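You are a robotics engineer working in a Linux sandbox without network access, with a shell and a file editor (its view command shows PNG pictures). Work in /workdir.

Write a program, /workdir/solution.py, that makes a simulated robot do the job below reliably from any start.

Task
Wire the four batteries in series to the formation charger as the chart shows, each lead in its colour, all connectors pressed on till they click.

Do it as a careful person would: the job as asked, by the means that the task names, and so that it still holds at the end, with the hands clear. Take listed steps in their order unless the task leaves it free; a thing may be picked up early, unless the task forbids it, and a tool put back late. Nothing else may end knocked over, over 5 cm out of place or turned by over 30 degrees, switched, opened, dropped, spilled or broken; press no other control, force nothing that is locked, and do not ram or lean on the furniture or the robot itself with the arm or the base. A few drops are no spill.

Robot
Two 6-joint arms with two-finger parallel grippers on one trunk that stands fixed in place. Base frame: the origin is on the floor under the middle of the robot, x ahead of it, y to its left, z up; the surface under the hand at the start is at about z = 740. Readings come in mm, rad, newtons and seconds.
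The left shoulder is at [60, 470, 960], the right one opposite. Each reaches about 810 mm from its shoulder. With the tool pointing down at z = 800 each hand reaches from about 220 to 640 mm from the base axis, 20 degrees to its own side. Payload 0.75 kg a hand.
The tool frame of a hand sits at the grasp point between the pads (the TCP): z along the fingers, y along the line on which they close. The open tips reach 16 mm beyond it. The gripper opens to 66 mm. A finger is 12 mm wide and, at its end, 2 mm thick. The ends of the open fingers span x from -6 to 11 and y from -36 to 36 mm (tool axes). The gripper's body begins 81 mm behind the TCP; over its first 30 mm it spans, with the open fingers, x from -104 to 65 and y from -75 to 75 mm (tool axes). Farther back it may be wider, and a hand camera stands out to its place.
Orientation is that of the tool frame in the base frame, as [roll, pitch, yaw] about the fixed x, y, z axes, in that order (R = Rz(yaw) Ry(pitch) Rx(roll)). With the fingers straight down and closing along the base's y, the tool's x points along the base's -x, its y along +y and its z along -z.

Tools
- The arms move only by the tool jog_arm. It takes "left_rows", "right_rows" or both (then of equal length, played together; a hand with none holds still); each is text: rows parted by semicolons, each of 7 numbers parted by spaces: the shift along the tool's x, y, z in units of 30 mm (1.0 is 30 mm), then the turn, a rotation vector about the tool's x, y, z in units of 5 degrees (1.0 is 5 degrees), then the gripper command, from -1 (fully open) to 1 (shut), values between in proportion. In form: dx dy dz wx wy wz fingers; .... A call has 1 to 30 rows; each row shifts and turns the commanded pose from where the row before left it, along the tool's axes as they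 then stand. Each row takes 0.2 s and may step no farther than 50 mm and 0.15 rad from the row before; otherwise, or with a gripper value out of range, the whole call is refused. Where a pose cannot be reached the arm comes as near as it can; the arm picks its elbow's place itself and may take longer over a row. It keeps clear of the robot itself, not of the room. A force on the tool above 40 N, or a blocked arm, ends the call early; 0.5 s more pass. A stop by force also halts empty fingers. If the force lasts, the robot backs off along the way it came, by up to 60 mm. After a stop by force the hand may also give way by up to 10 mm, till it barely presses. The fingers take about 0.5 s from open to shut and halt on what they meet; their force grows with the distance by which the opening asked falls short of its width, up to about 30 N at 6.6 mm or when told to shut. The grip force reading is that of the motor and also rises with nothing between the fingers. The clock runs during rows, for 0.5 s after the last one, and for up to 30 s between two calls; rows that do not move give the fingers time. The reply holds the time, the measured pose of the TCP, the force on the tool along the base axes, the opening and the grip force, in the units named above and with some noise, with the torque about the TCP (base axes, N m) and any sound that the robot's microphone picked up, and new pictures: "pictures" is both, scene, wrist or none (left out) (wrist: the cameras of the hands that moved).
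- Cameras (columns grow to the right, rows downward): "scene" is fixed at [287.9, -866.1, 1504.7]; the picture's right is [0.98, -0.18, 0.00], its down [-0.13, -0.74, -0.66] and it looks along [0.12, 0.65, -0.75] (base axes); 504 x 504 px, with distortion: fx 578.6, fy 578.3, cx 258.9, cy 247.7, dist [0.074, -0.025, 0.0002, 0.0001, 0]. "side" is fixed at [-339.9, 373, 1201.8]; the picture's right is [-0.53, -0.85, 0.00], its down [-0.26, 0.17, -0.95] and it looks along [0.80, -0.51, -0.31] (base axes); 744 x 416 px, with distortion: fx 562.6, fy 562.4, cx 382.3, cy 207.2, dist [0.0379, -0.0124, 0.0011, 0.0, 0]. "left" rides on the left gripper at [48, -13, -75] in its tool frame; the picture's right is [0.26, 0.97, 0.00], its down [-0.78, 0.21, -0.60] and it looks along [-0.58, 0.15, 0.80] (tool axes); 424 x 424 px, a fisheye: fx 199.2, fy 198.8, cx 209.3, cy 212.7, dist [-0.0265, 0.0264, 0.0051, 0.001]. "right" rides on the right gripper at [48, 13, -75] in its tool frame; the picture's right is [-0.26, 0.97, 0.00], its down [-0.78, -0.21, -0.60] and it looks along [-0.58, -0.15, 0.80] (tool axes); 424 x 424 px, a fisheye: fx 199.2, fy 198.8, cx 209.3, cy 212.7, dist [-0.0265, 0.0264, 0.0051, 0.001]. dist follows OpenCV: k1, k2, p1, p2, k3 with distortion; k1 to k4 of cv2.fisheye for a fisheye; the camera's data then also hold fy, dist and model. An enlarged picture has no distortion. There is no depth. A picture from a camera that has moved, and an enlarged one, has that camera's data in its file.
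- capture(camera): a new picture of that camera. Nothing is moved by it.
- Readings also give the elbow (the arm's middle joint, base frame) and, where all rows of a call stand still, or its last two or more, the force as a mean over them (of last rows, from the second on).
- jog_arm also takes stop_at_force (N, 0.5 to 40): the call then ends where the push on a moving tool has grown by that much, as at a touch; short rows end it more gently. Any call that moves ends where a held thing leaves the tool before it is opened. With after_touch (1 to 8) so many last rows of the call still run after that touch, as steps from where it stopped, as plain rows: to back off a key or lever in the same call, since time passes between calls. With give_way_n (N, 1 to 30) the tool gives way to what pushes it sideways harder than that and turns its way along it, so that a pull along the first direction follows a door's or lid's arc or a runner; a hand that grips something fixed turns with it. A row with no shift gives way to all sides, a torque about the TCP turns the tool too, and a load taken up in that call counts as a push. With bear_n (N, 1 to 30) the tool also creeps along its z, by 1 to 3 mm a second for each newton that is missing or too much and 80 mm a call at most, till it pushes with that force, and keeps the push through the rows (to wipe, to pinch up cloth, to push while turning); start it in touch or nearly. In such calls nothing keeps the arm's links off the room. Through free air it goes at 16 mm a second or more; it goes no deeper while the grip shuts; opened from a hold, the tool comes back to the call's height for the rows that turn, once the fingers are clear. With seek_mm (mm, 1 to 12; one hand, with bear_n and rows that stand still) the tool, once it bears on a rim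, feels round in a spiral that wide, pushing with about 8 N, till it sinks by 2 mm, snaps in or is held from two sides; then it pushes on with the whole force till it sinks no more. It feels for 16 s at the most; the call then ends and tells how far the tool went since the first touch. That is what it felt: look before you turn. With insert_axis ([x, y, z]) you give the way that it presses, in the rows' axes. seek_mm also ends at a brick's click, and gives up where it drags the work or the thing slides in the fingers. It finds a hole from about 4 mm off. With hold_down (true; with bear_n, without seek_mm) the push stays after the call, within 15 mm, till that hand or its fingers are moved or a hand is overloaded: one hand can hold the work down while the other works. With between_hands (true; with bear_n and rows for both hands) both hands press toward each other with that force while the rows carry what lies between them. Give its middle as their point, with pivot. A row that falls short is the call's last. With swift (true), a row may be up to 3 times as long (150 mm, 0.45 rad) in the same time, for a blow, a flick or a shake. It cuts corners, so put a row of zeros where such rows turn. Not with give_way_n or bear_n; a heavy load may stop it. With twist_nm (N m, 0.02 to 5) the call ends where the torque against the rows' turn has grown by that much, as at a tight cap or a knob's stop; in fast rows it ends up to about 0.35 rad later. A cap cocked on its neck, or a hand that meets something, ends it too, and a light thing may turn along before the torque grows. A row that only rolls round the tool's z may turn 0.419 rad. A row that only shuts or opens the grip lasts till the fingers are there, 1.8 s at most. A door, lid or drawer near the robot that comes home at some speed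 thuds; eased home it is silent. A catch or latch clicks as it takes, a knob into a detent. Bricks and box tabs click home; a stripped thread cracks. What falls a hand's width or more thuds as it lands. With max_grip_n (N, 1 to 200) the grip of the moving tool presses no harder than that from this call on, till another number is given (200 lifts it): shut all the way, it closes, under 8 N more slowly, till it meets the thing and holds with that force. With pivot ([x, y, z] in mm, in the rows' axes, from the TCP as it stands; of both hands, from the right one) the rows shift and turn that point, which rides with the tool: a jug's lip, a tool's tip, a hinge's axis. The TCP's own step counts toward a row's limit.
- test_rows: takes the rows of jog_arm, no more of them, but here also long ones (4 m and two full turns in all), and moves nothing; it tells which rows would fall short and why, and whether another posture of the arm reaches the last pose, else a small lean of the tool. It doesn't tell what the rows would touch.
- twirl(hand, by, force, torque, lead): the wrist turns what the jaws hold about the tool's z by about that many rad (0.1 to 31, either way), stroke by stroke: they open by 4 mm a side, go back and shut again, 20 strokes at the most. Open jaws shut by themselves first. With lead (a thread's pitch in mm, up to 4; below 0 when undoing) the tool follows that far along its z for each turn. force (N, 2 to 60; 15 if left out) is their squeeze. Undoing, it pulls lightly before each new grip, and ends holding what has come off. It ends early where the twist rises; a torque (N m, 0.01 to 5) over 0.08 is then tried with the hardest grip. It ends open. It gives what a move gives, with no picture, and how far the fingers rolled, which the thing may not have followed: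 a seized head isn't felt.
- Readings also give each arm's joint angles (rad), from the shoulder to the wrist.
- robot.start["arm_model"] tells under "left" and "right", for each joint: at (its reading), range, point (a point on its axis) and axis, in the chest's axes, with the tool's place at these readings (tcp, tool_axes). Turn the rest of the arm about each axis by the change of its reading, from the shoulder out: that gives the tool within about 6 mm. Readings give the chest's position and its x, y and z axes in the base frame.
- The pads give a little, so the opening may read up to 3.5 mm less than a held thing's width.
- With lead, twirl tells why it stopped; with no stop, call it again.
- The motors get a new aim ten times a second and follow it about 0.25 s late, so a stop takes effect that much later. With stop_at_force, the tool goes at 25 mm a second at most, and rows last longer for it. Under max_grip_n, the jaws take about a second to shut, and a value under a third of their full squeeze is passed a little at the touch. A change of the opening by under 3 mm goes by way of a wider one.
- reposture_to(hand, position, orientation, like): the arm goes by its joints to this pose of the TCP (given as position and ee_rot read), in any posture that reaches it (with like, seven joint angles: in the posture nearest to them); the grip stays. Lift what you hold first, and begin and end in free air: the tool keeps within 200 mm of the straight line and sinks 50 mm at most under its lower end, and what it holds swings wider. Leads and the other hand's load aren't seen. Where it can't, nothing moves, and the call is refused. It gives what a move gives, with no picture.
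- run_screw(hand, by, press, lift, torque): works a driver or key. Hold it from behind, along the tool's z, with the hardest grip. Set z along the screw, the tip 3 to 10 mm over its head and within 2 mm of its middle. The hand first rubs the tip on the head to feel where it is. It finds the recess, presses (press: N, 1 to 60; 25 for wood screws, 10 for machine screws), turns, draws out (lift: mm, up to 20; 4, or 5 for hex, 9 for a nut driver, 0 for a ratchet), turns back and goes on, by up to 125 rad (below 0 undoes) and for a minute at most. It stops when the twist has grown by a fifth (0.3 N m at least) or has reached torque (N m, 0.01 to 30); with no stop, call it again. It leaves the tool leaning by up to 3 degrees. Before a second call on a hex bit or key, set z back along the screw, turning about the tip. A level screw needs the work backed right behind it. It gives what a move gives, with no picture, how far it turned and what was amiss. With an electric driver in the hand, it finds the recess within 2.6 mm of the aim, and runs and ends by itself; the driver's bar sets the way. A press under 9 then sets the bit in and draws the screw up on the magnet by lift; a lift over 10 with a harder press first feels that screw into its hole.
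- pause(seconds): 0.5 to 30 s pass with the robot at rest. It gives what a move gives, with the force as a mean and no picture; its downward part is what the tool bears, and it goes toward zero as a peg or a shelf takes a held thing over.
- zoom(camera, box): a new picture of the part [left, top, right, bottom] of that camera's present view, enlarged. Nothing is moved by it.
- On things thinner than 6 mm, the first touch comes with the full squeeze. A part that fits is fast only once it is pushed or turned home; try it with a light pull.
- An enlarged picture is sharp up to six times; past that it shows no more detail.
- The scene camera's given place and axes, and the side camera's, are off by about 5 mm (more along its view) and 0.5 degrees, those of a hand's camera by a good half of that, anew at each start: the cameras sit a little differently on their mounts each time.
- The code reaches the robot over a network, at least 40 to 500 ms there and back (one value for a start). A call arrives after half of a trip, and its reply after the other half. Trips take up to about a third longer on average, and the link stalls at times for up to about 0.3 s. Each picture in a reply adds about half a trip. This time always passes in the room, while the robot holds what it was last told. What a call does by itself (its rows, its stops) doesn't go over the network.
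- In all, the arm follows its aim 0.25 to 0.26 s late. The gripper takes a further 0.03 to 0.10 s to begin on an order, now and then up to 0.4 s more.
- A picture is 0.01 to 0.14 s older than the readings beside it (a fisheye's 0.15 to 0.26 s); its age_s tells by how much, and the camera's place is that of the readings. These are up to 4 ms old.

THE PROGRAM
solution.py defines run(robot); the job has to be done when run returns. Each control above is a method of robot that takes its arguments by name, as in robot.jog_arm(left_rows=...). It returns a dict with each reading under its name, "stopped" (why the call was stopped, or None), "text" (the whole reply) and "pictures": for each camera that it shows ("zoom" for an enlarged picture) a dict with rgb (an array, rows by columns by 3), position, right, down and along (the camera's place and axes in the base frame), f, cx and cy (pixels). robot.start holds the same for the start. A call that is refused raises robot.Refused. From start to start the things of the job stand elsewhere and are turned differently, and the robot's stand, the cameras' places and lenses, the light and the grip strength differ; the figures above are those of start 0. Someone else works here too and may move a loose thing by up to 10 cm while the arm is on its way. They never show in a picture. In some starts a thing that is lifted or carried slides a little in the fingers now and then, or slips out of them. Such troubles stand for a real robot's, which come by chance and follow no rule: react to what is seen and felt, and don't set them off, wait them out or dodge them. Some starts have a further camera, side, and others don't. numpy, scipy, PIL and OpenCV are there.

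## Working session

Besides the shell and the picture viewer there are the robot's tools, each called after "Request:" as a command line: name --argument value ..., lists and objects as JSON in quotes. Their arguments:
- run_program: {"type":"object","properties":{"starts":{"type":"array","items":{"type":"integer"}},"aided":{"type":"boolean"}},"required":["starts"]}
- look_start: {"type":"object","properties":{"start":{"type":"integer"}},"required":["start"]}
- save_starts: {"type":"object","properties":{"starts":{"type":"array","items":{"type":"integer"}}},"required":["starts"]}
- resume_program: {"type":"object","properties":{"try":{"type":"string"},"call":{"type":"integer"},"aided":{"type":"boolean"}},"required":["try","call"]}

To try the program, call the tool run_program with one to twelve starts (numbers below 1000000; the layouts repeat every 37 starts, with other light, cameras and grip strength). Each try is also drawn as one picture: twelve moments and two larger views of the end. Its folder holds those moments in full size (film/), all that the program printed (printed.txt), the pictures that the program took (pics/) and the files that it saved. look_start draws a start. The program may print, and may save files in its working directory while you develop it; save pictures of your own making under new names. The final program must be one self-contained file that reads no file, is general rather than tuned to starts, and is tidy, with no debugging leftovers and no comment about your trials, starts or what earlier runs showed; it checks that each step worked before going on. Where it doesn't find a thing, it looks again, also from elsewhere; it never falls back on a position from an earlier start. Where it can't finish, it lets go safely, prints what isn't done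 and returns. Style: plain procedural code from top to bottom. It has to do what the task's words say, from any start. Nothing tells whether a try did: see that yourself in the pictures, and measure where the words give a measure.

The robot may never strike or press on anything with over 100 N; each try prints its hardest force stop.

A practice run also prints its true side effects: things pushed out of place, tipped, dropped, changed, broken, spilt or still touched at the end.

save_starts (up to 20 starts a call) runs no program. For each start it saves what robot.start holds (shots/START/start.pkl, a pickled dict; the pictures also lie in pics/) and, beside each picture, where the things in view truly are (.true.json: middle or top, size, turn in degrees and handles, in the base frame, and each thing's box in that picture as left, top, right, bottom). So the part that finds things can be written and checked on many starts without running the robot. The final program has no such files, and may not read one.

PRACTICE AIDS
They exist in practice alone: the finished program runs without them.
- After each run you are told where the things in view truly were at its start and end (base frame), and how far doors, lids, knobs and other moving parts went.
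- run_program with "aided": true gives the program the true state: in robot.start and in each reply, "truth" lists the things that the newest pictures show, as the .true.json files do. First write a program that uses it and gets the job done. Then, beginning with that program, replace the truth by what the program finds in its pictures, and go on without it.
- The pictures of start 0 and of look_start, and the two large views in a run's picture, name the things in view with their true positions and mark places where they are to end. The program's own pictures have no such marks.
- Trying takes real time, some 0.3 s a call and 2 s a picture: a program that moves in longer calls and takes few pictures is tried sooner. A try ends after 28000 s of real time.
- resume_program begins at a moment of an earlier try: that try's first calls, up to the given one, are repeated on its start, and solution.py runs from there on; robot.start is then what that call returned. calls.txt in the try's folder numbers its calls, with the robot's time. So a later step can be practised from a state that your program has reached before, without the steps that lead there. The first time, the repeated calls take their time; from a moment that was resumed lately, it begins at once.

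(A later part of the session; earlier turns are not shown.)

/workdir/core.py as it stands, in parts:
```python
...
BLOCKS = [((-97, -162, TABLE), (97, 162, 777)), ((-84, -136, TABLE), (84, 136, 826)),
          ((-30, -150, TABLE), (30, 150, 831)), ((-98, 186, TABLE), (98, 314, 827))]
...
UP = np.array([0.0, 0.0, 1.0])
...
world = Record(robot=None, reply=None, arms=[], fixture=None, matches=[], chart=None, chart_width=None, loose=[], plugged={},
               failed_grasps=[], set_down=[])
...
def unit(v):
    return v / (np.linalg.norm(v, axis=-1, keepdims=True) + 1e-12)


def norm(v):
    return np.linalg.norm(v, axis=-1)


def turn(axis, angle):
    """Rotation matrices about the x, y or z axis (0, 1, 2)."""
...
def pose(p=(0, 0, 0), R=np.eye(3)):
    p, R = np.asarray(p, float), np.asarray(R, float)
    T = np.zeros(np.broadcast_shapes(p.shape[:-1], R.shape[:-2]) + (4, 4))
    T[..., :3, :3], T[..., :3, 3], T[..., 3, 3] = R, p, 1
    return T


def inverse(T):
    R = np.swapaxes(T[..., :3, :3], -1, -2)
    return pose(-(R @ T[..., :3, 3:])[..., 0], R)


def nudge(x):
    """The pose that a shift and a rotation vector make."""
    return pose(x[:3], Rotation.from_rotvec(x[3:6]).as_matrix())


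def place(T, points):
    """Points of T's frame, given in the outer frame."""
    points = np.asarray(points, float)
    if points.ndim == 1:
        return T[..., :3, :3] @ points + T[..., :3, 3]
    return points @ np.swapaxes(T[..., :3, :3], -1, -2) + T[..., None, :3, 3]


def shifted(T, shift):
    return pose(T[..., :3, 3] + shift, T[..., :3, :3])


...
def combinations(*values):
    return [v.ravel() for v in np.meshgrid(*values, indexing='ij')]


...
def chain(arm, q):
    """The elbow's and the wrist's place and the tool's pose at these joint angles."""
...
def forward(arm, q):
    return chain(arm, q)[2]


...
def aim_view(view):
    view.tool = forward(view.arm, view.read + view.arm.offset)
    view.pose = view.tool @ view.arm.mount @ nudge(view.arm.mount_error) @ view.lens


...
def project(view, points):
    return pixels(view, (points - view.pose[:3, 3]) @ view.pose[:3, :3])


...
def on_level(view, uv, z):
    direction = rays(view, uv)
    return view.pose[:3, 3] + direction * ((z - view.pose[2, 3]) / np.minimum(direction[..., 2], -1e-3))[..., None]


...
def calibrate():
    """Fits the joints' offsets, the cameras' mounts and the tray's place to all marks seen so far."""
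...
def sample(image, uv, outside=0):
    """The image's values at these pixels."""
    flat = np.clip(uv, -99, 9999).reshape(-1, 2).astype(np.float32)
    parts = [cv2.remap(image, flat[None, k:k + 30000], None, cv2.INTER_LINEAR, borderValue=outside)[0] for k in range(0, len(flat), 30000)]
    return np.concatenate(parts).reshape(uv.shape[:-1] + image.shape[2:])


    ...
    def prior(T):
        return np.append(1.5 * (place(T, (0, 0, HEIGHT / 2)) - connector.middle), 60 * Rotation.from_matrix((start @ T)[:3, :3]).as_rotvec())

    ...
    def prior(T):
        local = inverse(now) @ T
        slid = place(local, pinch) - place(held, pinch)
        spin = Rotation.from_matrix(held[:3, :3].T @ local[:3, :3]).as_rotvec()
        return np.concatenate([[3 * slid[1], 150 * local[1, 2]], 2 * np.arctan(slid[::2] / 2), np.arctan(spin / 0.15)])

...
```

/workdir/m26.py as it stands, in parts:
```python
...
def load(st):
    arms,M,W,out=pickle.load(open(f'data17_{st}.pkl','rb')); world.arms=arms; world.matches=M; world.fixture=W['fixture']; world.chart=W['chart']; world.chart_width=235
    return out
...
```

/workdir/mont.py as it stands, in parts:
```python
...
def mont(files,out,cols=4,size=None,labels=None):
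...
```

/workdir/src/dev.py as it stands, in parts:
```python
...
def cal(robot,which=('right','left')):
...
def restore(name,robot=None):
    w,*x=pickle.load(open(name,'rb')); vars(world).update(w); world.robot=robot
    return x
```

```bash
cd /workdir && cat mont.py && cat > n1.py <<'E'
exec(open('core.py').read()); exec(open('src/dev.py').read())
from mont import mont
ims=[]
for s in (1,3,5):
    x=restore(f'runs/018_start{s}/cal.pkl'); print([type(v) for v in x],[len(v) if hasattr(v,'__len__') else 0 for v in x])
    for v in x[-1][:4]: ims.append(v.rgb)
mont(ims,'view/a.png',4,424)
E
python3 n1.py; sed -n 1,30p runs/018_start1/solution.py | head -0; tail -32 runs/018_start1/solution.py | cut -c1-220
```

```text
import sys
from PIL import Image, ImageDraw
def mont(files,out,cols=4,size=None,labels=None):
    ims=[Image.open(f).convert('RGB') if isinstance(f,str) else Image.fromarray(f) for f in files]
    if size: ims=[im.resize((size,int(size*im.height/im.width)),Image.LANCZOS) for im in ims]
    w=max(i.width for i in ims); h=max(i.height for i in ims)
    rows=(len(ims)+cols-1)//cols
    M=Image.new('RGB',(w*min(cols,len(ims)),h*rows))
    for k,im in enumerate(ims):
        d=ImageDraw.Draw(im)
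        lab=labels[k] if labels else (files[k].split('/')[-1] if isinstance(files[k],str) else str(k))
        d.rectangle([0,0,6*len(lab)+4,12],fill=(0,0,0)); d.text((2,0),lab,fill=(255,255,0))
        M.paste(im,((k%cols)*w,(k//cols)*h))
    M.save(out)
if __name__=='__main__':
    mont(sys.argv[4:],sys.argv[1],int(sys.argv[2]),int(sys.argv[3]) or None)
[<class 'list'>] [20]
[<class 'list'>] [20]
[<class 'list'>] [26]
    w=dict(vars(world)); w['robot']=None; w['reply']={k:v for k,v in w['reply'].items() if k!='pictures'}
    pickle.dump((w,*x),open(name,'wb'))
def restore(name,robot=None):
    w,*x=pickle.load(open(name,'rb')); vars(world).update(w); world.robot=robot
    return x
def slim(v):
    w=Record(**vars(v))
    for k in('maps','hand','reach','bare','gaps'): vars(w).pop(k,None)
    return w
def run(robot):
    import sys; sys.stdout=open('log.txt','w',buffering=1); t0=time.time()
    V=cal(robot); print('cpu',time.process_time(),time.time()-t0)
    L,R=world.arms; make_way(L)
    q,sight=vantage_points(L,place(world.fixture,(0,215,828)),[150,200],room=45)
    sc=q*(3,2,2,1,1.5,.6); ch=[np.argmin(sight[:,2])]; ok=(sight[:,2]<-.75)&(abs(q[:,5])<2.4)
    for _ in range(3): ch.append((norm(sc[:,None]-sc[ch]).min(1)*ok).argmax())
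    for k in ch:
        if travel(L,q[k],60): V.append(capture(L))
    save('cal.pkl',[slim(v) for v in V])
    rng=np.random.default_rng(startno()); arm=world.arms[startno()%2]; make_way(arm); D=[]
    for post in (('A+','charger-') if arm is L else ('B-','D+')):
        G=grasps([0,24,-24,44],[11]).poses[0]; c,Q=seat_costs(arm,post,G); i=np.unravel_index(np.argmin(c+rng.uniform(0,.5,c.shape)),c.shape)
        q0=solve(arm,shifted(forward(arm,Q[i]),45*UP))
        if not travel(arm,q0): continue
        q0=arm.read
        for k in range(24):
            if k%8<4: aim=q0+JOINT_SAG+rng.choice([-1,1],6)*(JOINT_PLAY*rng.uniform(.8,1.3,6)+rng.uniform(0,.012,6))
            else:
                d=rng.choice([-1,1],6)*rng.uniform(.0005,.004,6); aim=arm.read+d+JOINT_SAG+np.sign(d)*JOINT_PLAY
            rest=int(rng.choice([0,1,3])); before=arm.read; send(arm,[aim],rest); D.append((post,before,aim,rest,arm.read,world.reply['time']))
        before=arm.read; note(robot.pause(seconds=8)); D.append((post,before,arm.aim,40,arm.read,world.reply['time']))
    pickle.dump(D,open('fric.pkl','wb')); print('done',time.process_time(),time.time()-t0,world.reply['time'])
```

```bash
cd /workdir && cat > n1.py <<'E'
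exec(open('core.py').read()); exec(open('src/dev.py').read())
from mont import mont
ims=[]
for s in (1,3,5):
    x=restore(f'runs/018_start{s}/cal.pkl')
    for v in x[-1][-4:]: ims.append(v.rgb)
mont(ims,'view/a.png',4,424)
E
python3 n1.py
```

```text
(no output)
```

View /workdir/view/a.png

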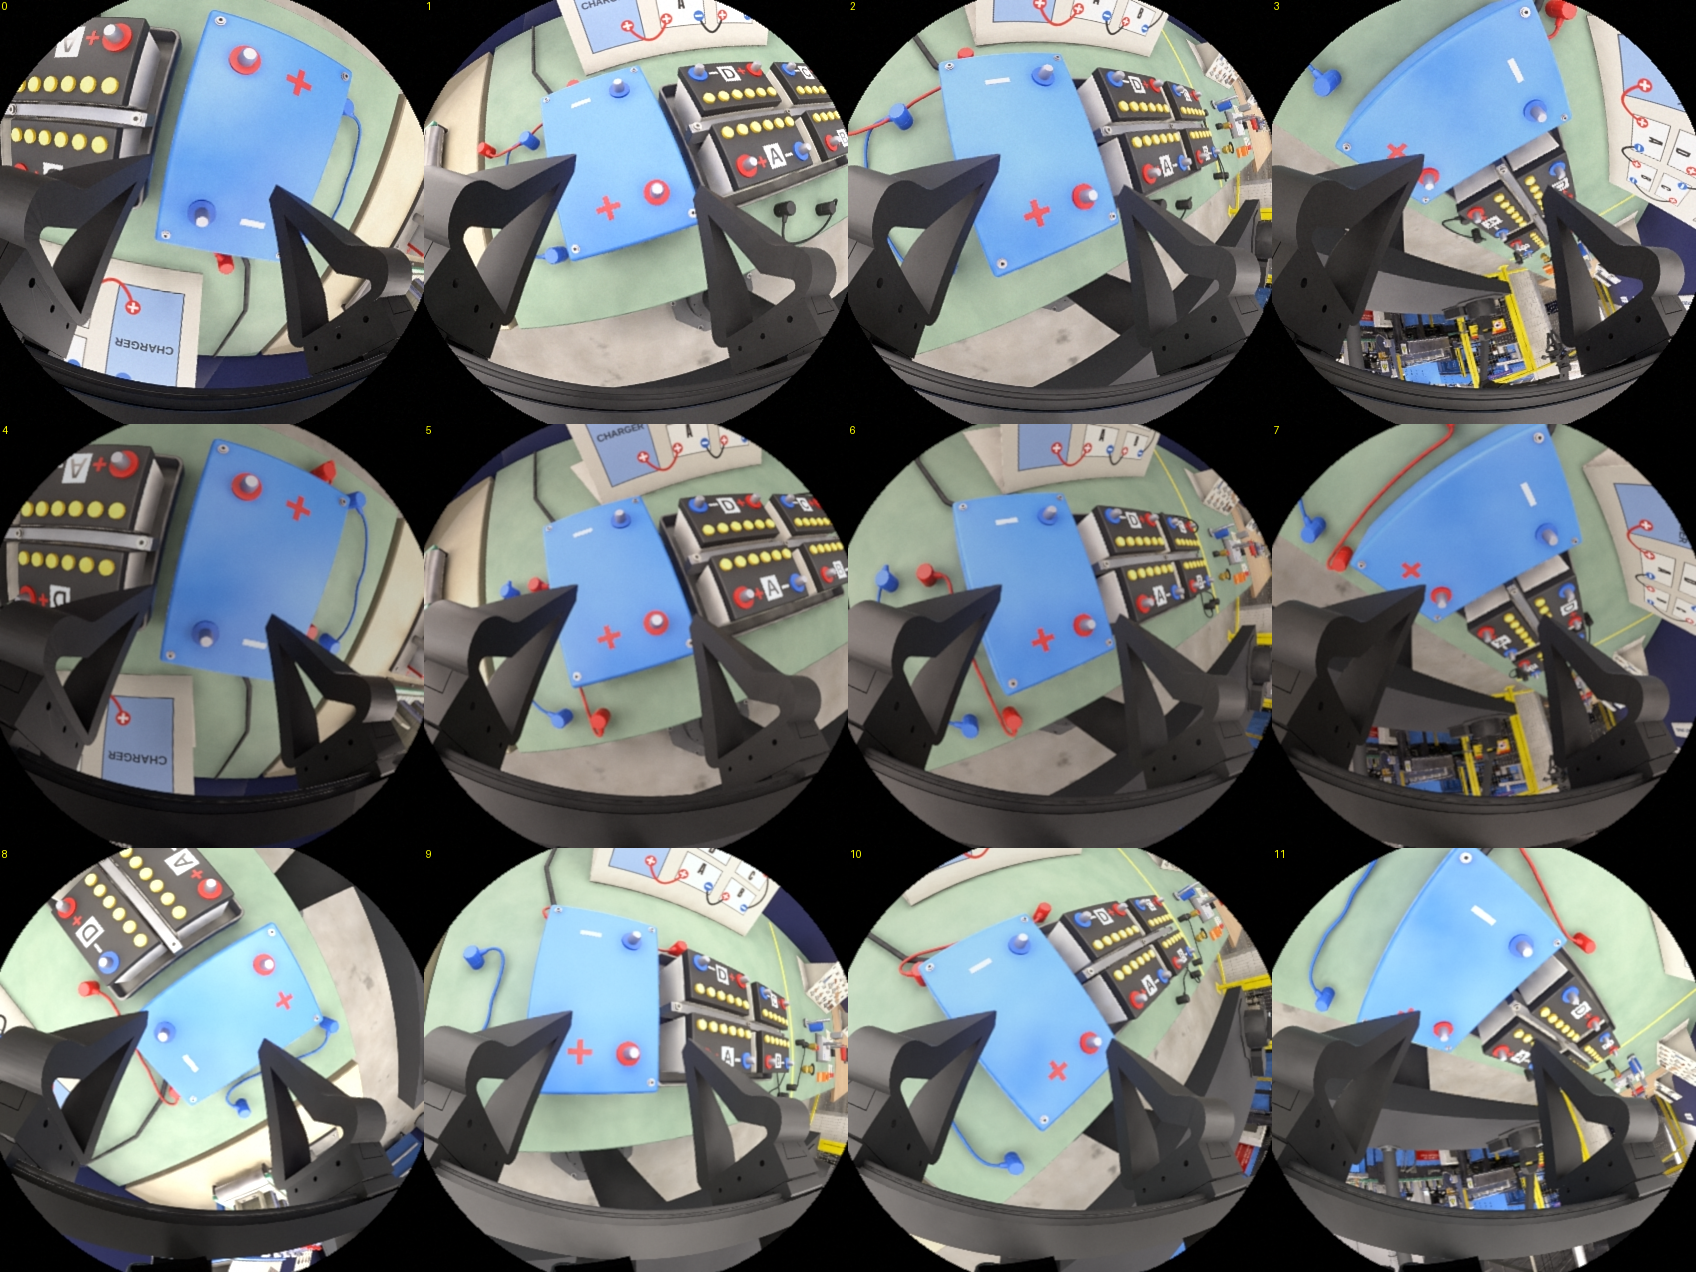

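```bash
cd /workdir && cat > n2.py <<'E'
exec(open('core.py').read()); exec(open('src/dev.py').read())
from mont import mont
ims=[]
for s in (1,3,5):
    V,=restore(f'runs/018_start{s}/cal.pkl')
    for a in world.arms: a.shoulder=getattr(a,'told_shoulder',a.shoulder)
    for v in V: 
        if not hasattr(v,'fixed'): v.middle=v.middle; v.fixed=1
    print(V[0].middle, world.arms[0].shoulder, world.matches[0].caps[0])
    calibrate()
    for v in V[-4:-1]:
        aim_view(v)
        x,y=np.arange(-110,110,.4),np.arange(170,330,.4)
        P=place(world.fixture,np.column_stack(combinations(x,y,[826.]))).reshape(len(x),len(y),3)
        ims.append(sample(v.rgb,project(v,P)))
mont(ims,'view/a.png',5)
E
python3 n2.py
```

```text
[208.8 212.2] [ 60. 470. 960.] [-23.   31.3 830.1]
[208.8 212.2] [ 60. 470. 960.] [-23.  -31.3 830.1]
[208.8 212.2] [ 60. 470. 960.] [-23.  -31.3 830.1]
```

View /workdir/view/a.png

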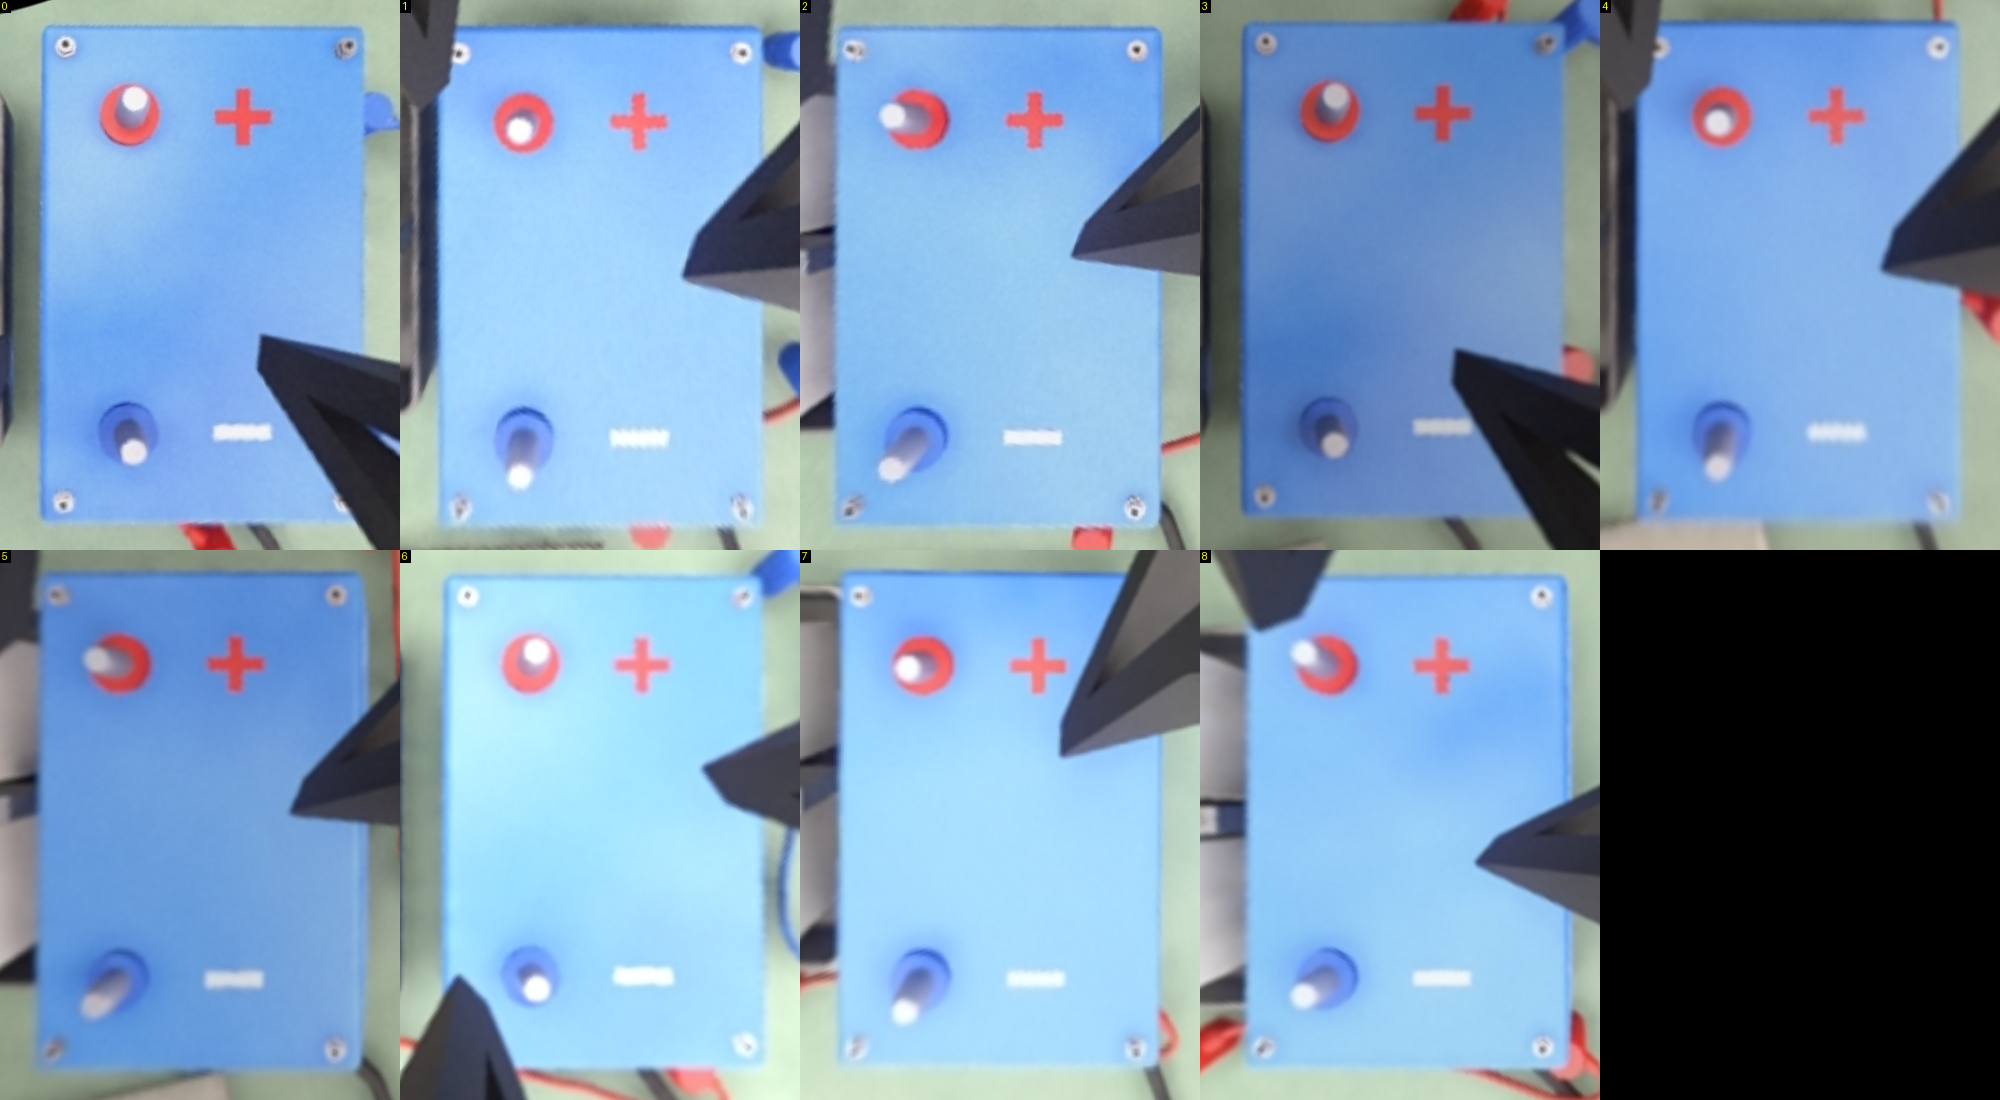

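```bash
cd /workdir && cat > n3.py <<'E'
exec(open('core.py').read()); exec(open('src/dev.py').read())
import copy
SIGNS=np.array([(-62,265,826.2,225),(62,265,826.2,132),(-90,194,827,55),(-90,306,827,55),(90,194,827,55),(90,306,827,55)],float)
def match_signs(view):
    across=np.arange(-18,18.1,.5); patch=np.stack(np.meshgrid(across,across,[0],indexing='ij'),-1)[:,:,0]
    marks,uv,A=[],[],[]
    for *mark,area in SIGNS:
        points=place(world.fixture,(mark+patch).reshape(-1,3)).reshape(patch.shape)
        way=points[36,36]-view.pose[:3,3]
        if way[2]>-0.55*norm(way) or norm(way)>300: continue
        rgb=sample(view.rgb,project(view,points)).astype(np.float32)
        red=rgb[...,0]/(rgb[...,2]+5); inner=np.all((mark+patch>BLOCKS[3][0])[...,:2]&(mark+patch<BLOCKS[3][1])[...,:2],-1)
        ground=np.median(red[inner])
        n,lab,st,mid=cv2.connectedComponentsWithStats((red>(ground+1)/2).astype(np.uint8))
        for k in range(1,n):
            off=(mid[k,::-1]-36)/2
            if norm(off)<5 and .6*area<st[k,4]/4<1.6*area and st[k,2:4].max()<2*(27 if area>100 else 12):
                marks.append(mark); uv.append(project(view,place(world.fixture,mark+np.append(off,0)))); A.append(st[k,4]/4/area)
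    return Record(view=view,caps=np.array(marks),uv=np.array(uv),weight=1.0,area=A) if len(marks)>1 else None
ALL=[]
for s in range(12):
    try: V,=restore(f'runs/018_start{s}/cal.pkl')
    except Exception as e: print(s,e); continue
    calibrate(); L=world.arms[0]; M=[]
    for v in V:
        aim_view(v); m=match_signs(v)
        if m: M.append(m)
    before=np.concatenate([norm(project(m.view,place(world.fixture,m.caps))-m.uv) for m in M])
    n0=len(world.matches); r0=np.mean([norm(m.miss).mean() for m in world.matches]); world.matches+=M; calibrate()
    D={}
    for m in M:
        if not any(m is x for x in world.matches): print('dropped'); continue
        for c,uv in zip(m.caps,m.uv):
            p=place(inverse(world.fixture),on_level(m.view,uv,c[2])); D.setdefault(tuple(c[:2]),[]).append(p[:2]-c[:2]); 
            ALL.append((c[0],c[1],*(p[:2]-c[:2]),*((place(inverse(world.fixture),m.view.pose[:3,3])-c)[:2]/(m.view.pose[2,3]-c[2]))))
    print(s,len(M),len(before),f'before {before.mean():.2f} after {np.concatenate([norm(m.miss) for m in M]).mean():.2f} caps {r0:.2f}->{np.mean([norm(m.miss).mean() for m in world.matches[:n0]]):.2f} yaw {np.degrees(world.fixture[1,0]):.2f}',world.fixture[:2,3],' '.join(str(np.mean(D.get(tuple(c[:2]),[(np.nan,np.nan)]),0).round(1)) for c in SIGNS), np.mean(np.concatenate([m.area for m in M])).round(2))
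ALL=np.array(ALL)
for c in SIGNS:
    a=ALL[(ALL[:,0]==c[0])&(ALL[:,1]==c[1])]; n=len(a)
    X=np.zeros((2*n,3)); X[:n,0]=1; X[n:,1]=1; X[:,2]=-np.concatenate([a[:,4],a[:,5]]); y=np.concatenate([a[:,2],a[:,3]])
    x=np.linalg.lstsq(X,y,rcond=None)[0]; print(c,n,x,np.std(X@x-y).round(2))
E
time python3 n3.py
```

```text
dropped
0 9 33 before 1.35 after 0.89 caps 0.35->0.36 yaw 0.65 [ 430.02 -144.74] [-0.4  0.3] [0.5 0.7] [0.  0.7] [ 0.6 -0.4] [-0.3  1.2] [-0.6 -0.7] 0.94
dropped
1 7 32 before 1.70 after 1.17 caps 0.34->0.37 yaw -0.12 [469.78   1.41] [-0.5  0.8] [1.1 0.6] [-0.3  0.7] [ 0.3 -0.1] [0.5 0.7] [ 0.2 -0.1] 0.93
2 10 33 before 1.15 after 0.92 caps 0.28->0.29 yaw 0.14 [ 426.69 -150.77] [-0.3  0.5] [0.7 0.6] [0.6 1.7] [ 0.6 -0.7] [-0.2  1.4] [-0.4 -0.3] 0.94
dropped
3 7 26 before 1.90 after 1.10 caps 0.39->0.41 yaw 0.05 [469.33  -0.44] [-0.6  0.2] [ 0.5 -0. ] [0.2 1.1] [-0.  -0.9] [-0.8  0.7] [ 0.2 -1. ] 0.89
dropped
4 7 26 before 1.95 after 1.51 caps 0.41->0.42 yaw -0.38 [535.28 -53.77] [-0.8  0.9] [1.5 0.8] [0.3 0.9] [-0.2 -0.1] [0.  0.8] [1.3 0.4] 0.94
5 6 18 before 2.30 after 1.01 caps 0.79->0.82 yaw -0.29 [ 468.44 -102.26] [-0.1  0.9] [0.4 0.7] [0.7 1.6] [ 0.4 -0.2] [-0.8  1.2] [-0.4  0.2] 0.93
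dropped
dropped
dropped
6 7 26 before 1.47 after 1.28 caps 0.28->0.29 yaw -0.39 [430.03  -1.15] [-0.7  0.7] [1.3 0.4] [-0.  1.] [-0.1  0.3] [0.9 0.3] [ 1.  -0.5] 1.0
7 8 29 before 1.53 after 0.81 caps 0.27->0.28 yaw -0.26 [ 471.43 -102.88] [-0.2  0.9] [0.2 0.5] [0.4 1.4] [ 0.7 -0.2] [-0.4  1.2] [-1.1 -0.8] 1.02
dropped
8 5 16 before 1.39 after 1.15 caps 0.24->0.25 yaw 0.40 [426.26   4.54] [-0.4  0.6] [1.1 1.2] [-0.3  1. ] [-0.1  0.4] [-0.4  1.2] [nan nan] 1.06
dropped
9 11 36 before 1.96 after 1.16 caps 0.76->0.78 yaw -0.23 [ 424.17 -203.5 ] [-0.4  0.4] [0.5 0.4] [-0.1  1.8] [ 0.3 -0.4] [0.4 1.3] [-0.7 -0.6] 1.05
10 9 26 before 1.37 after 0.89 caps 0.32->0.34 yaw 1.06 [474.05 -94.26] [-0.2  0.4] [0.6 0.5] [0.5 1.3] [ 0.7 -0.3] [-0.2  1.6] [-0.7 -1.1] 0.99
dropped
11 6 20 before 1.54 after 0.83 caps 0.25->0.26 yaw 0.13 [522.72 -96.91] [-0.3 -0. ] [1.  0.4] [0.4 0.8] [ 0.4 -0.3] [-0.2  0.6] [ 0.4 -0.8] 0.89
[-62.  265.  826.2 225. ] 55 [-0.22  0.18  1.44] 0.58
[ 62.  265.  826.2 132. ] 72 [0.1  0.14 1.32] 0.58
[-90. 194. 827.  55.] 38 [0.74 1.26 1.41] 0.53
[-90. 306. 827.  55.] 36 [ 0.65 -0.69  1.5 ] 0.61
[ 90. 194. 827.  55.] 57 [-0.82  1.03  1.32] 0.55
[ 90. 306. 827.  55.] 34 [-0.74 -0.74  0.86] 0.72
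real	0m31.943s
user	1m1.677s
sys	0m0.215s
```

```bash
cd /workdir && sed -i 's/^SIGNS=.*/SIGNS=np.array([(-62,265.2,827.6,225),(62,265.2,827.6,132),(-89.2,195.2,828.4,55),(-89.2,305.2,828.4,55),(89.2,195.2,828.4,55),(89.2,305.2,828.4,55)],float)/' n3.py && cat >> n3.py <<'E'
V,=restore('runs/018_start5/cal.pkl'); calibrate()
for m in world.matches: print(m.view.arm.name,len(m.caps),norm(m.miss).mean().round(2),m.miss.mean(0),m.view.read.round(2))
V,=restore('runs/018_start9/cal.pkl'); calibrate()
for m in world.matches: print(m.view.arm.name,len(m.caps),norm(m.miss).mean().round(2),m.miss.mean(0),m.view.read.round(2))
E
python3 n3.py
```

```text
dropped
0 9 33 before 0.94 after 0.44 caps 0.35->0.35 yaw 0.63 [ 429.98 -144.66] [-0.2 -0.1] [0.  0.2] [-0.1 -0. ] [0.3 0.1] [-0.2  0. ] [-0.2 -0.3] 0.92
1 7 32 before 1.04 after 0.59 caps 0.34->0.36 yaw -0.05 [469.6    1.54] [-0.3  0.4] [0.5 0.1] [-0.4  0.1] [-0.   0.4] [ 0.5 -0.1] [0.5 0.1] 0.93
2 10 33 before 0.48 after 0.31 caps 0.28->0.28 yaw 0.15 [ 426.71 -150.79] [-0.   0.1] [ 0.2 -0. ] [0.1 0.3] [ 0.2 -0. ] [-0.2  0. ] [0.  0.3] 0.92
3 7 26 before 1.58 after 0.61 caps 0.39->0.41 yaw 0.15 [468.97  -0.15] [-0.3  0.2] [ 0.1 -0.1] [-0.1  0.2] [-0.1  0.1] [-0.3 -0.3] [ 0.1 -0.4] 0.87
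4 7 26 before 1.42 after 0.89 caps 0.41->0.43 yaw -0.29 [535.3  -53.84] [-0.4  0.3] [1.  0.6] [-0.  -0.2] [-0.5  0.2] [ 0.4 -0.1] [1.3 0.7] 0.96
5 6 20 before 2.06 after 0.54 caps 0.79->0.82 yaw -0.31 [ 468.2 -101.9] [0.1 0.3] [0.2 0.4] [0.2 0.3] [0.2 0.4] [0.4 0.4] [-0.2  0.6] 0.9
dropped
6 7 26 before 0.77 after 0.60 caps 0.28->0.29 yaw -0.30 [429.88  -1.12] [-0.3  0.2] [0.4 0.6] [-0.1 -0. ] [-0.2  0.4] [ 0.5 -0.1] [0.9 0.1] 0.98
7 8 29 before 1.22 after 0.40 caps 0.27->0.28 yaw -0.27 [ 471.45 -102.89] [-0.1  0.4] [-0.2  0.1] [0.1 0.2] [0.5 0.3] [-0.3  0.1] [-0.9 -0.2] 1.0
8 5 17 before 0.79 after 0.49 caps 0.24->0.25 yaw 0.43 [426.45   4.33] [-0.2  0.5] [0.6 0.6] [-0.2 -0.2] [-0.3  0.3] [ 0.4 -0. ] [nan nan] 1.03
9 12 39 before 1.52 after 0.77 caps 0.76->0.78 yaw -0.28 [ 425.24 -204.9 ] [-0.3  0.1] [0.5 0.5] [-0.3  0.4] [-0.1 -0.1] [0.8 0.4] [-0.3  0.1] 1.04
10 9 28 before 0.84 after 0.49 caps 0.32->0.33 yaw 1.03 [474.04 -94.24] [-0.2 -0. ] [ 0.1 -0. ] [-0. -0.] [-0.   0.3] [0.1 0.2] [ 0.1 -0.6] 0.95
11 6 20 before 1.10 after 0.41 caps 0.25->0.26 yaw 0.20 [523.15 -97.45] [ 0.1 -0.5] [0.4 0.1] [0.2 0. ] [-0.1  0.4] [-0.2 -0.3] [ 0.5 -0.6] 0.88
[-62.  265.2 827.6 225. ] 59 [-0.09 -0.01  0.56] 0.52
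[ 62.  265.2 827.6 132. ] 82 [0.01 0.02 0.63] 0.57
[-89.2 195.2 828.4  55. ] 44 [0.11 0.11 0.45] 0.46
[-89.2 305.2 828.4  55. ] 38 [0.07 0.05 0.49] 0.47
[ 89.2 195.2 828.4  55. ] 65 [-0.04  0.01  0.4 ] 0.57
[ 89.2 305.2 828.4  55. ] 37 [-0.11 -0.11  0.27] 0.59
right 13 0.73 [0.01 0.02] [ 0.78  0.33  1.34 -0.05  1.39  0.48]
right 13 0.95 [-0.35 -0.23] [0.69 0.79 0.75 0.01 1.61 0.01]
right 13 1.22 [ 0.22 -0.49] [ 0.56  0.39  1.34  0.21  1.15 -2.29]
right 14 0.55 [-0.05 -0.06] [0.28 0.44 1.53 0.82 1.12 1.11]
right 23 0.68 [0.18 0.02] [0.37 0.78 0.77 0.52 1.61 2.09]
right 22 1.47 [-1.45 -0.01] [0.71 0.02 2.1  0.04 0.24 2.24]
right 12 1.01 [ 0.82 -0.16] [ 0.9   0.94  0.52 -0.36  1.74 -2.25]
right 12 1.13 [0.82 0.35] [0.67 0.21 1.65 0.11 0.84 0.59]
right 16 0.99 [0.03 0.65] [ 0.44  0.58  1.06  0.41  1.43 -0.66]
left 12 0.42 [ 0.19 -0.34] [0.8  0.9  0.49 0.28 1.46 0.07]
left 13 0.7 [0.33 0.54] [ 0.86  0.79  0.72  0.11  1.27 -2.21]
left 14 0.83 [-0.41 -0.21] [ 1.2   0.64  1.17 -0.67  1.   -2.13]
left 18 0.8 [0.15 0.13] [ 1.21  0.9   0.63 -0.59  1.37 -1.78]
left 12 0.51 [-0.39  0.19] [0.6  0.65 1.14 0.79 0.99 1.58]
left 12 0.72 [-0.06  0.21] [0.84 0.41 1.55 0.35 0.48 1.94]
left 20 0.33 [-0.09 -0.01] [0.86 0.89 0.66 0.14 1.23 2.06]
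left 19 0.43 [ 0.09 -0.15] [0.85 0.68 1.11 0.2  0.84 2.36]
right 20 0.48 [0.16 0.05] [ 0.79  0.32  1.36 -0.04  1.38  0.49]
right 19 0.42 [-0.15 -0.12] [ 0.6   0.54  1.06  0.01  1.74 -0.11]
right 18 1.19 [ 0.54 -0.21] [ 1.    0.48  1.36 -0.55  1.58 -2.38]
right 17 0.82 [-0.3   0.32] [ 0.41 -0.05  1.94  0.21  0.96 -2.15]
right 12 0.6 [ 0.42 -0.1 ] [ 0.94  0.87  0.72 -0.53  2.03 -1.88]
right 22 0.65 [-0.27 -0.11] [ 1.07 -0.04  2.19 -0.89  0.92 -1.77]
right 20 0.75 [ 0.31 -0.31] [-0.01  0.22  1.84  0.83  1.25  0.79]
right 18 0.89 [-0.36  0.71] [ 0.41 -0.33  2.47  0.65  0.35  1.41]
right 23 0.48 [ 0.03 -0.12] [0.32 0.48 1.35 0.36 1.49 1.94]
left 13 0.99 [0.25 0.35] [1.06 0.6  1.19 0.   0.61 2.25]
left 13 0.8 [ 0.1  -0.07] [ 1.2   0.76  0.88 -0.37  0.89  2.37]
left 19 0.63 [-0.13  0.1 ] [0.85 0.83 0.82 0.49 1.01 1.77]
left 15 0.78 [ 0.28 -0.25] [0.95 0.7  1.06 0.36 0.78 1.51]
left 13 0.88 [ 0.06 -0.4 ] [0.99 0.63 1.17 0.26 0.64 2.24]
left 15 0.73 [-0.16  0.03] [0.95 0.82 0.74 0.29 1.05 1.21]
left 12 0.95 [-0.15 -0.23] [ 1.07  0.71  0.97 -0.    0.82  1.74]
left 12 0.85 [-0.35  0.17] [ 1.18  0.76  0.84 -0.3   0.95  1.89]
```

```bash
cd /workdir && cat > n4.py <<'E'
src=open('n3.py').read(); exec(src[:src.index('ALL=[]')])
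D={}
for s in range(12):
    V,=restore(f'runs/018_start{s}/cal.pkl'); calibrate(); M=[]
    for v in V:
        aim_view(v); m=match_signs(v)
        if m: M.append(m)
    world.matches+=M
    for m in world.matches: m.view.rgb=None
    D[s]=(world.arms,world.matches,world.fixture)
pickle.dump(D,open('cal18.pkl','wb'))
E
python3 n4.py; cat > n5.py <<'E'
exec(open('core.py').read()); exec(open('src/dev.py').read())
import sys
D=pickle.load(open('cal18.pkl','rb'))
def fit(s,extra):
    arms,M,F=D[s]
    names=[];sp=[]
    sizes=dict(flex=(3,.02),gain=(6,.01),focal=(1,.01),mid=(2,2),shoulder=(3,3),tilt=(2,.01),len=(3,3),k=(1,.01),axes=(4,.01),rot=(3,.03))
    ne=sum(sizes[e][0] for e in extra if e in sizes); n=12+ne
    sp1=[.04]*6+[2,2,3]+[.005]*3+[sizes[e][1] for e in extra if e in sizes for _ in range(sizes[e][0])]
    spread=np.array(sp1*2+[300,300,.02,3 if 'z' in extra else 1e-3]); prior=np.zeros(len(spread)); prior[-4:-2]=F[:2,3]
    def res(x,out=None):
        fx=pose((x[-4],x[-3],0),turn(2,x[-2])); R=[]
        for m in M:
            a=m.view.arm; p=x[:n] if a.name=='left' else x[n:2*n]; E={};k=12
            for e in extra:
                if e in sizes: E[e]=p[k:k+sizes[e][0]]; k+=sizes[e][0]
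            q=m.view.read+p[:6]
            if 'gain' in E: q=q+E['gain']*(m.view.read-(.7,.5,1.2,0,1.1,0))
            if 'flex' in E:
                el,wr,T=chain(a,q); sh=a.shoulder; rad=unit(wr-sh)[:2]; rad=unit(rad); r=lambda v:(v-sh)[:2]@rad
                com=wr+.5*(T[:3,3]-wr)
                q=q+np.array([0,E['flex'][0]*(.8*r(el)+.5*r(wr)+r(com))/800,E['flex'][1]*(.5*(r(wr)-r(el))+r(com)-r(el))/400,0,E['flex'][2]*(r(com)-r(wr))/100,0])
            T=forward(a,q)
            if 'len' in E:
                el,wr,_=chain(a,q); T=shifted(T,E['len'][0]*unit(el-a.shoulder)+E['len'][1]*unit(wr-el)+E['len'][2]*np.cross(UP,unit(wr-a.shoulder)))
            if 'shoulder' in E: T=shifted(T,E['shoulder'])
            if 'tilt' in E: T=pose(a.shoulder)@nudge(np.array([0,0,0,*E['tilt'],0]))@pose(-a.shoulder)@T
            v=Record(**vars(m.view)); v.pose=T@a.mount@nudge(p[6:12]+(np.r_[0,0,0,E['rot']] if 'rot' in E else 0))@v.lens
            if 'focal' in E: v.focal=v.focal*(1+E['focal'])
            if 'mid' in E: v.middle=v.middle+E['mid']
            if 'k' in E: v.fisheye=v.fisheye+(E['k'][0],0,0,0)
            c=m.caps+(m.caps[:,1:2]>180)*UP*x[-1]
            R.append(project(v,place(fx,c))-m.uv)
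        if out is not None: out+=R
        return np.concatenate([np.vstack(R).ravel()/.4,(x-prior)/spread])
    x=least_squares(res,prior,x_scale=spread,loss='soft_l1',max_nfev=12).x; R=[]; res(x,R)
    return np.mean(norm(np.vstack(R))),x[12:n],x[n+12:2*n],x[-1]
if __name__=='__main__':
  for s in (5,9,3,2):
    for e in ([],['z'],['z','flex'],['z','gain'],['z','focal','mid','k'],['z','shoulder','tilt'],['z','len'],['z','rot']):
        r=fit(s,e); print(s,e,round(r[0],2),np.round(r[1],3).tolist(),np.round(r[2],3).tolist(),round(r[3],1),flush=True)
E
time python3 n5.py
```

```text
5 [] 1.5 [] [] -0.0
5 ['z'] 1.5 [] [] -0.0
5 ['z', 'flex'] 1.26 [-0.001, -0.0, -0.001] [-0.005, -0.002, 0.003] -0.1
5 ['z', 'gain'] 1.2 [-0.0, 0.0, -0.0, 0.001, 0.002, 0.002] [0.001, -0.001, 0.002, 0.001, -0.0, -0.001] -0.0
5 ['z', 'focal', 'mid', 'k'] 1.53 [-0.004, -0.665, 1.11, -0.002] [0.002, -0.632, -0.778, 0.0] -0.1
5 ['z', 'shoulder', 'tilt'] 1.48 [-0.083, 0.529, 0.057, -0.0, -0.001] [0.083, -0.529, 0.03, 0.0, -0.0] -0.1
5 ['z', 'len'] 1.43 [-0.134, -0.425, 0.437] [-0.184, 0.401, 0.457] -0.0
5 ['z', 'rot'] 1.85 [0.026, 0.002, 0.032] [-0.008, 0.009, -0.009] -0.2
9 [] 1.92 [] [] 0.0
9 ['z'] 1.92 [] [] 0.4
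9 ['z', 'flex'] 2.91 [-0.001, -0.001, -0.001] [-0.001, 0.001, 0.003] 0.2
9 ['z', 'gain'] 1.97 [-0.001, -0.0, 0.0, 0.001, -0.0, 0.003] [-0.0, -0.0, -0.0, 0.001, -0.001, -0.0] 0.3
9 ['z', 'focal', 'mid', 'k'] 2.73 [-0.0, 0.01, 0.086, -0.0] [-0.002, 0.834, 0.502, -0.001] 0.2
9 ['z', 'shoulder', 'tilt'] 1.99 [-0.062, -0.152, -0.082, -0.001, 0.001] [0.061, 0.153, 0.063, 0.0, -0.0] 0.3
9 ['z', 'len'] 2.92 [0.034, 0.051, -0.314] [0.129, -0.012, -0.377] 0.2
9 ['z', 'rot'] 0.81 [0.001, 0.012, -0.005] [0.006, -0.013, 0.01] 3.1
3 [] 2.15 [] [] -0.0
3 ['z'] 2.14 [] [] -0.1
3 ['z', 'flex'] 2.01 [0.0, 0.001, 0.002] [0.005, 0.001, -0.001] -0.2
3 ['z', 'gain'] 2.55 [-0.003, 0.0, -0.002, 0.002, 0.001, -0.001] [-0.001, 0.001, -0.003, 0.002, 0.001, -0.0] -0.2
3 ['z', 'focal', 'mid', 'k'] 2.55 [-0.003, 0.966, 1.138, -0.002] [-0.001, 0.829, 0.565, 0.0] -0.2
3 ['z', 'shoulder', 'tilt'] 2.22 [0.168, 0.093, 0.196, -0.0, -0.001] [-0.167, -0.092, 0.088, 0.0, -0.0] -0.1
3 ['z', 'len'] 2.19 [-0.092, -0.394, -0.293] [-0.343, -0.595, -0.141] -0.1
3 ['z', 'rot'] 2.16 [0.009, -0.01, -0.004] [0.007, -0.008, -0.005] -0.1
2 [] 1.27 [] [] -0.0
2 ['z'] 1.27 [] [] -0.0
2 ['z', 'flex'] 0.3 [0.0, 0.006, -0.001] [0.003, 0.006, -0.003] 0.3
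2 ['z', 'gain'] 1.29 [-0.0, -0.0, 0.001, -0.0, -0.001, 0.0] [0.001, -0.001, 0.002, -0.001, -0.001, 0.0] 0.0
2 ['z', 'focal', 'mid', 'k'] 1.25 [0.001, -0.311, -0.271, 0.0] [0.0, 1.067, -0.407, -0.0] 0.0
2 ['z', 'shoulder', 'tilt'] 0.26 [0.261, -0.349, -0.084, 0.001, -0.0] [-0.255, 0.344, 0.445, -0.004, -0.008] 0.4
2 ['z', 'len'] 1.32 [0.049, 0.144, -0.113] [0.157, 0.349, -0.489] -0.0
2 ['z', 'rot'] 0.39 [-0.004, 0.005, -0.003] [-0.004, -0.008, -0.015] 0.1
real	0m26.555s
user	0m49.274s
sys	0m0.036s
```

```bash
cd /workdir && sed -i "s/x=least_squares(res,prior,x_scale=spread,loss='soft_l1',max_nfev=12).x/x=least_squares(res,prior,x_scale=spread,method='lm').x/" n5.py && sed -i "s/for s in (5,9,3,2)/for s in (5,9,3,4)/" n5.py && time OMP_NUM_THREADS=1 python3 n5.py
```

```text
5 [] 0.81 [] [] 0.0
5 ['z'] 0.81 [] [] 0.7
5 ['z', 'flex'] 0.69 [0.006, 0.006, 0.004] [-0.016, -0.021, 0.022] 1.7
5 ['z', 'gain'] 0.62 [0.002, 0.0, -0.003, 0.004, 0.001, 0.001] [0.01, 0.007, 0.021, 0.013, 0.005, 0.001] 1.9
5 ['z', 'focal', 'mid', 'k'] 0.76 [-0.003, 0.338, 0.356, 0.002] [-0.024, 1.982, -1.858, -0.01] 0.7
5 ['z', 'shoulder', 'tilt'] 0.74 [-0.174, 0.881, 1.786, -0.016, -0.018] [-0.054, -1.081, -8.785, 0.019, -0.03] 1.3
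5 ['z', 'len'] 0.74 [-0.962, -1.657, 0.506] [1.664, 5.159, 2.542] 1.1
5 ['z', 'rot'] 0.81 [0.006, -0.004, -0.003] [0.002, 0.008, -0.009] 0.7
9 [] 0.78 [] [] 0.0
9 ['z'] 0.74 [] [] 3.6
9 ['z', 'flex'] 0.72 [-0.004, 0.024, 0.003] [-0.003, 0.011, -0.004] 3.6
9 ['z', 'gain'] 0.69 [0.004, -0.009, -0.009, -0.0, -0.006, -0.001] [-0.002, -0.001, 0.004, 0.006, 0.004, 0.0] 3.6
9 ['z', 'focal', 'mid', 'k'] 0.71 [-0.006, 0.015, 2.802, -0.007] [-0.006, -0.923, 1.287, -0.001] 3.7
9 ['z', 'shoulder', 'tilt'] 0.71 [0.159, 2.735, -2.737, -0.01, -0.005] [-0.221, -2.731, -2.608, 0.01, -0.02] 2.6
9 ['z', 'len'] 0.72 [-1.788, -1.428, -1.922] [0.718, -0.269, 1.078] 3.0
9 ['z', 'rot'] 0.74 [0.005, 0.009, -0.012] [0.003, -0.012, 0.01] 3.6
3 [] 0.45 [] [] 0.0
3 ['z'] 0.45 [] [] 0.3
3 ['z', 'flex'] 0.43 [-0.001, -0.007, 0.003] [-0.001, -0.009, 0.002] -0.1
3 ['z', 'gain'] 0.38 [-0.003, -0.0, 0.001, 0.0, -0.0, 0.0] [0.006, -0.0, -0.005, 0.004, 0.002, -0.001] 0.1
3 ['z', 'focal', 'mid', 'k'] 0.44 [-0.001, -0.424, 1.702, 0.003] [-0.001, 0.79, -0.331, -0.002] 0.3
3 ['z', 'shoulder', 'tilt'] 0.39 [0.158, 1.469, 0.633, -0.001, -0.007] [-0.129, -1.466, 2.191, 0.002, -0.011] 1.0
3 ['z', 'len'] 0.39 [-1.172, -0.592, 1.863] [-0.994, -1.723, 1.221] 0.3
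3 ['z', 'rot'] 0.45 [-0.0, -0.006, 0.002] [0.005, -0.005, 0.0] 0.3
4 [] 0.47 [] [] 0.0
4 ['z'] 0.42 [] [] 2.8
4 ['z', 'flex'] 0.4 [0.0, -0.001, 0.005] [-0.003, -0.022, 0.004] 2.6
4 ['z', 'gain'] 0.38 [0.002, 0.0, -0.0, 0.004, 0.002, 0.001] [0.001, 0.005, 0.007, 0.004, 0.003, -0.0] 3.1
4 ['z', 'focal', 'mid', 'k'] 0.4 [0.003, -1.29, -0.384, -0.002] [0.002, 1.706, -2.052, -0.006] 2.8
4 ['z', 'shoulder', 'tilt'] 0.41 [-0.066, 1.449, 0.151, -0.006, -0.006] [0.059, -1.446, 0.218, 0.009, -0.003] 2.5
4 ['z', 'len'] 0.4 [0.245, -0.25, -1.364] [-2.065, -0.161, -0.411] 2.8
4 ['z', 'rot'] 0.42 [-0.003, 0.0, 0.009] [-0.007, -0.004, 0.01] 2.8
real	0m15.770s
user	0m15.689s
sys	0m0.076s
```

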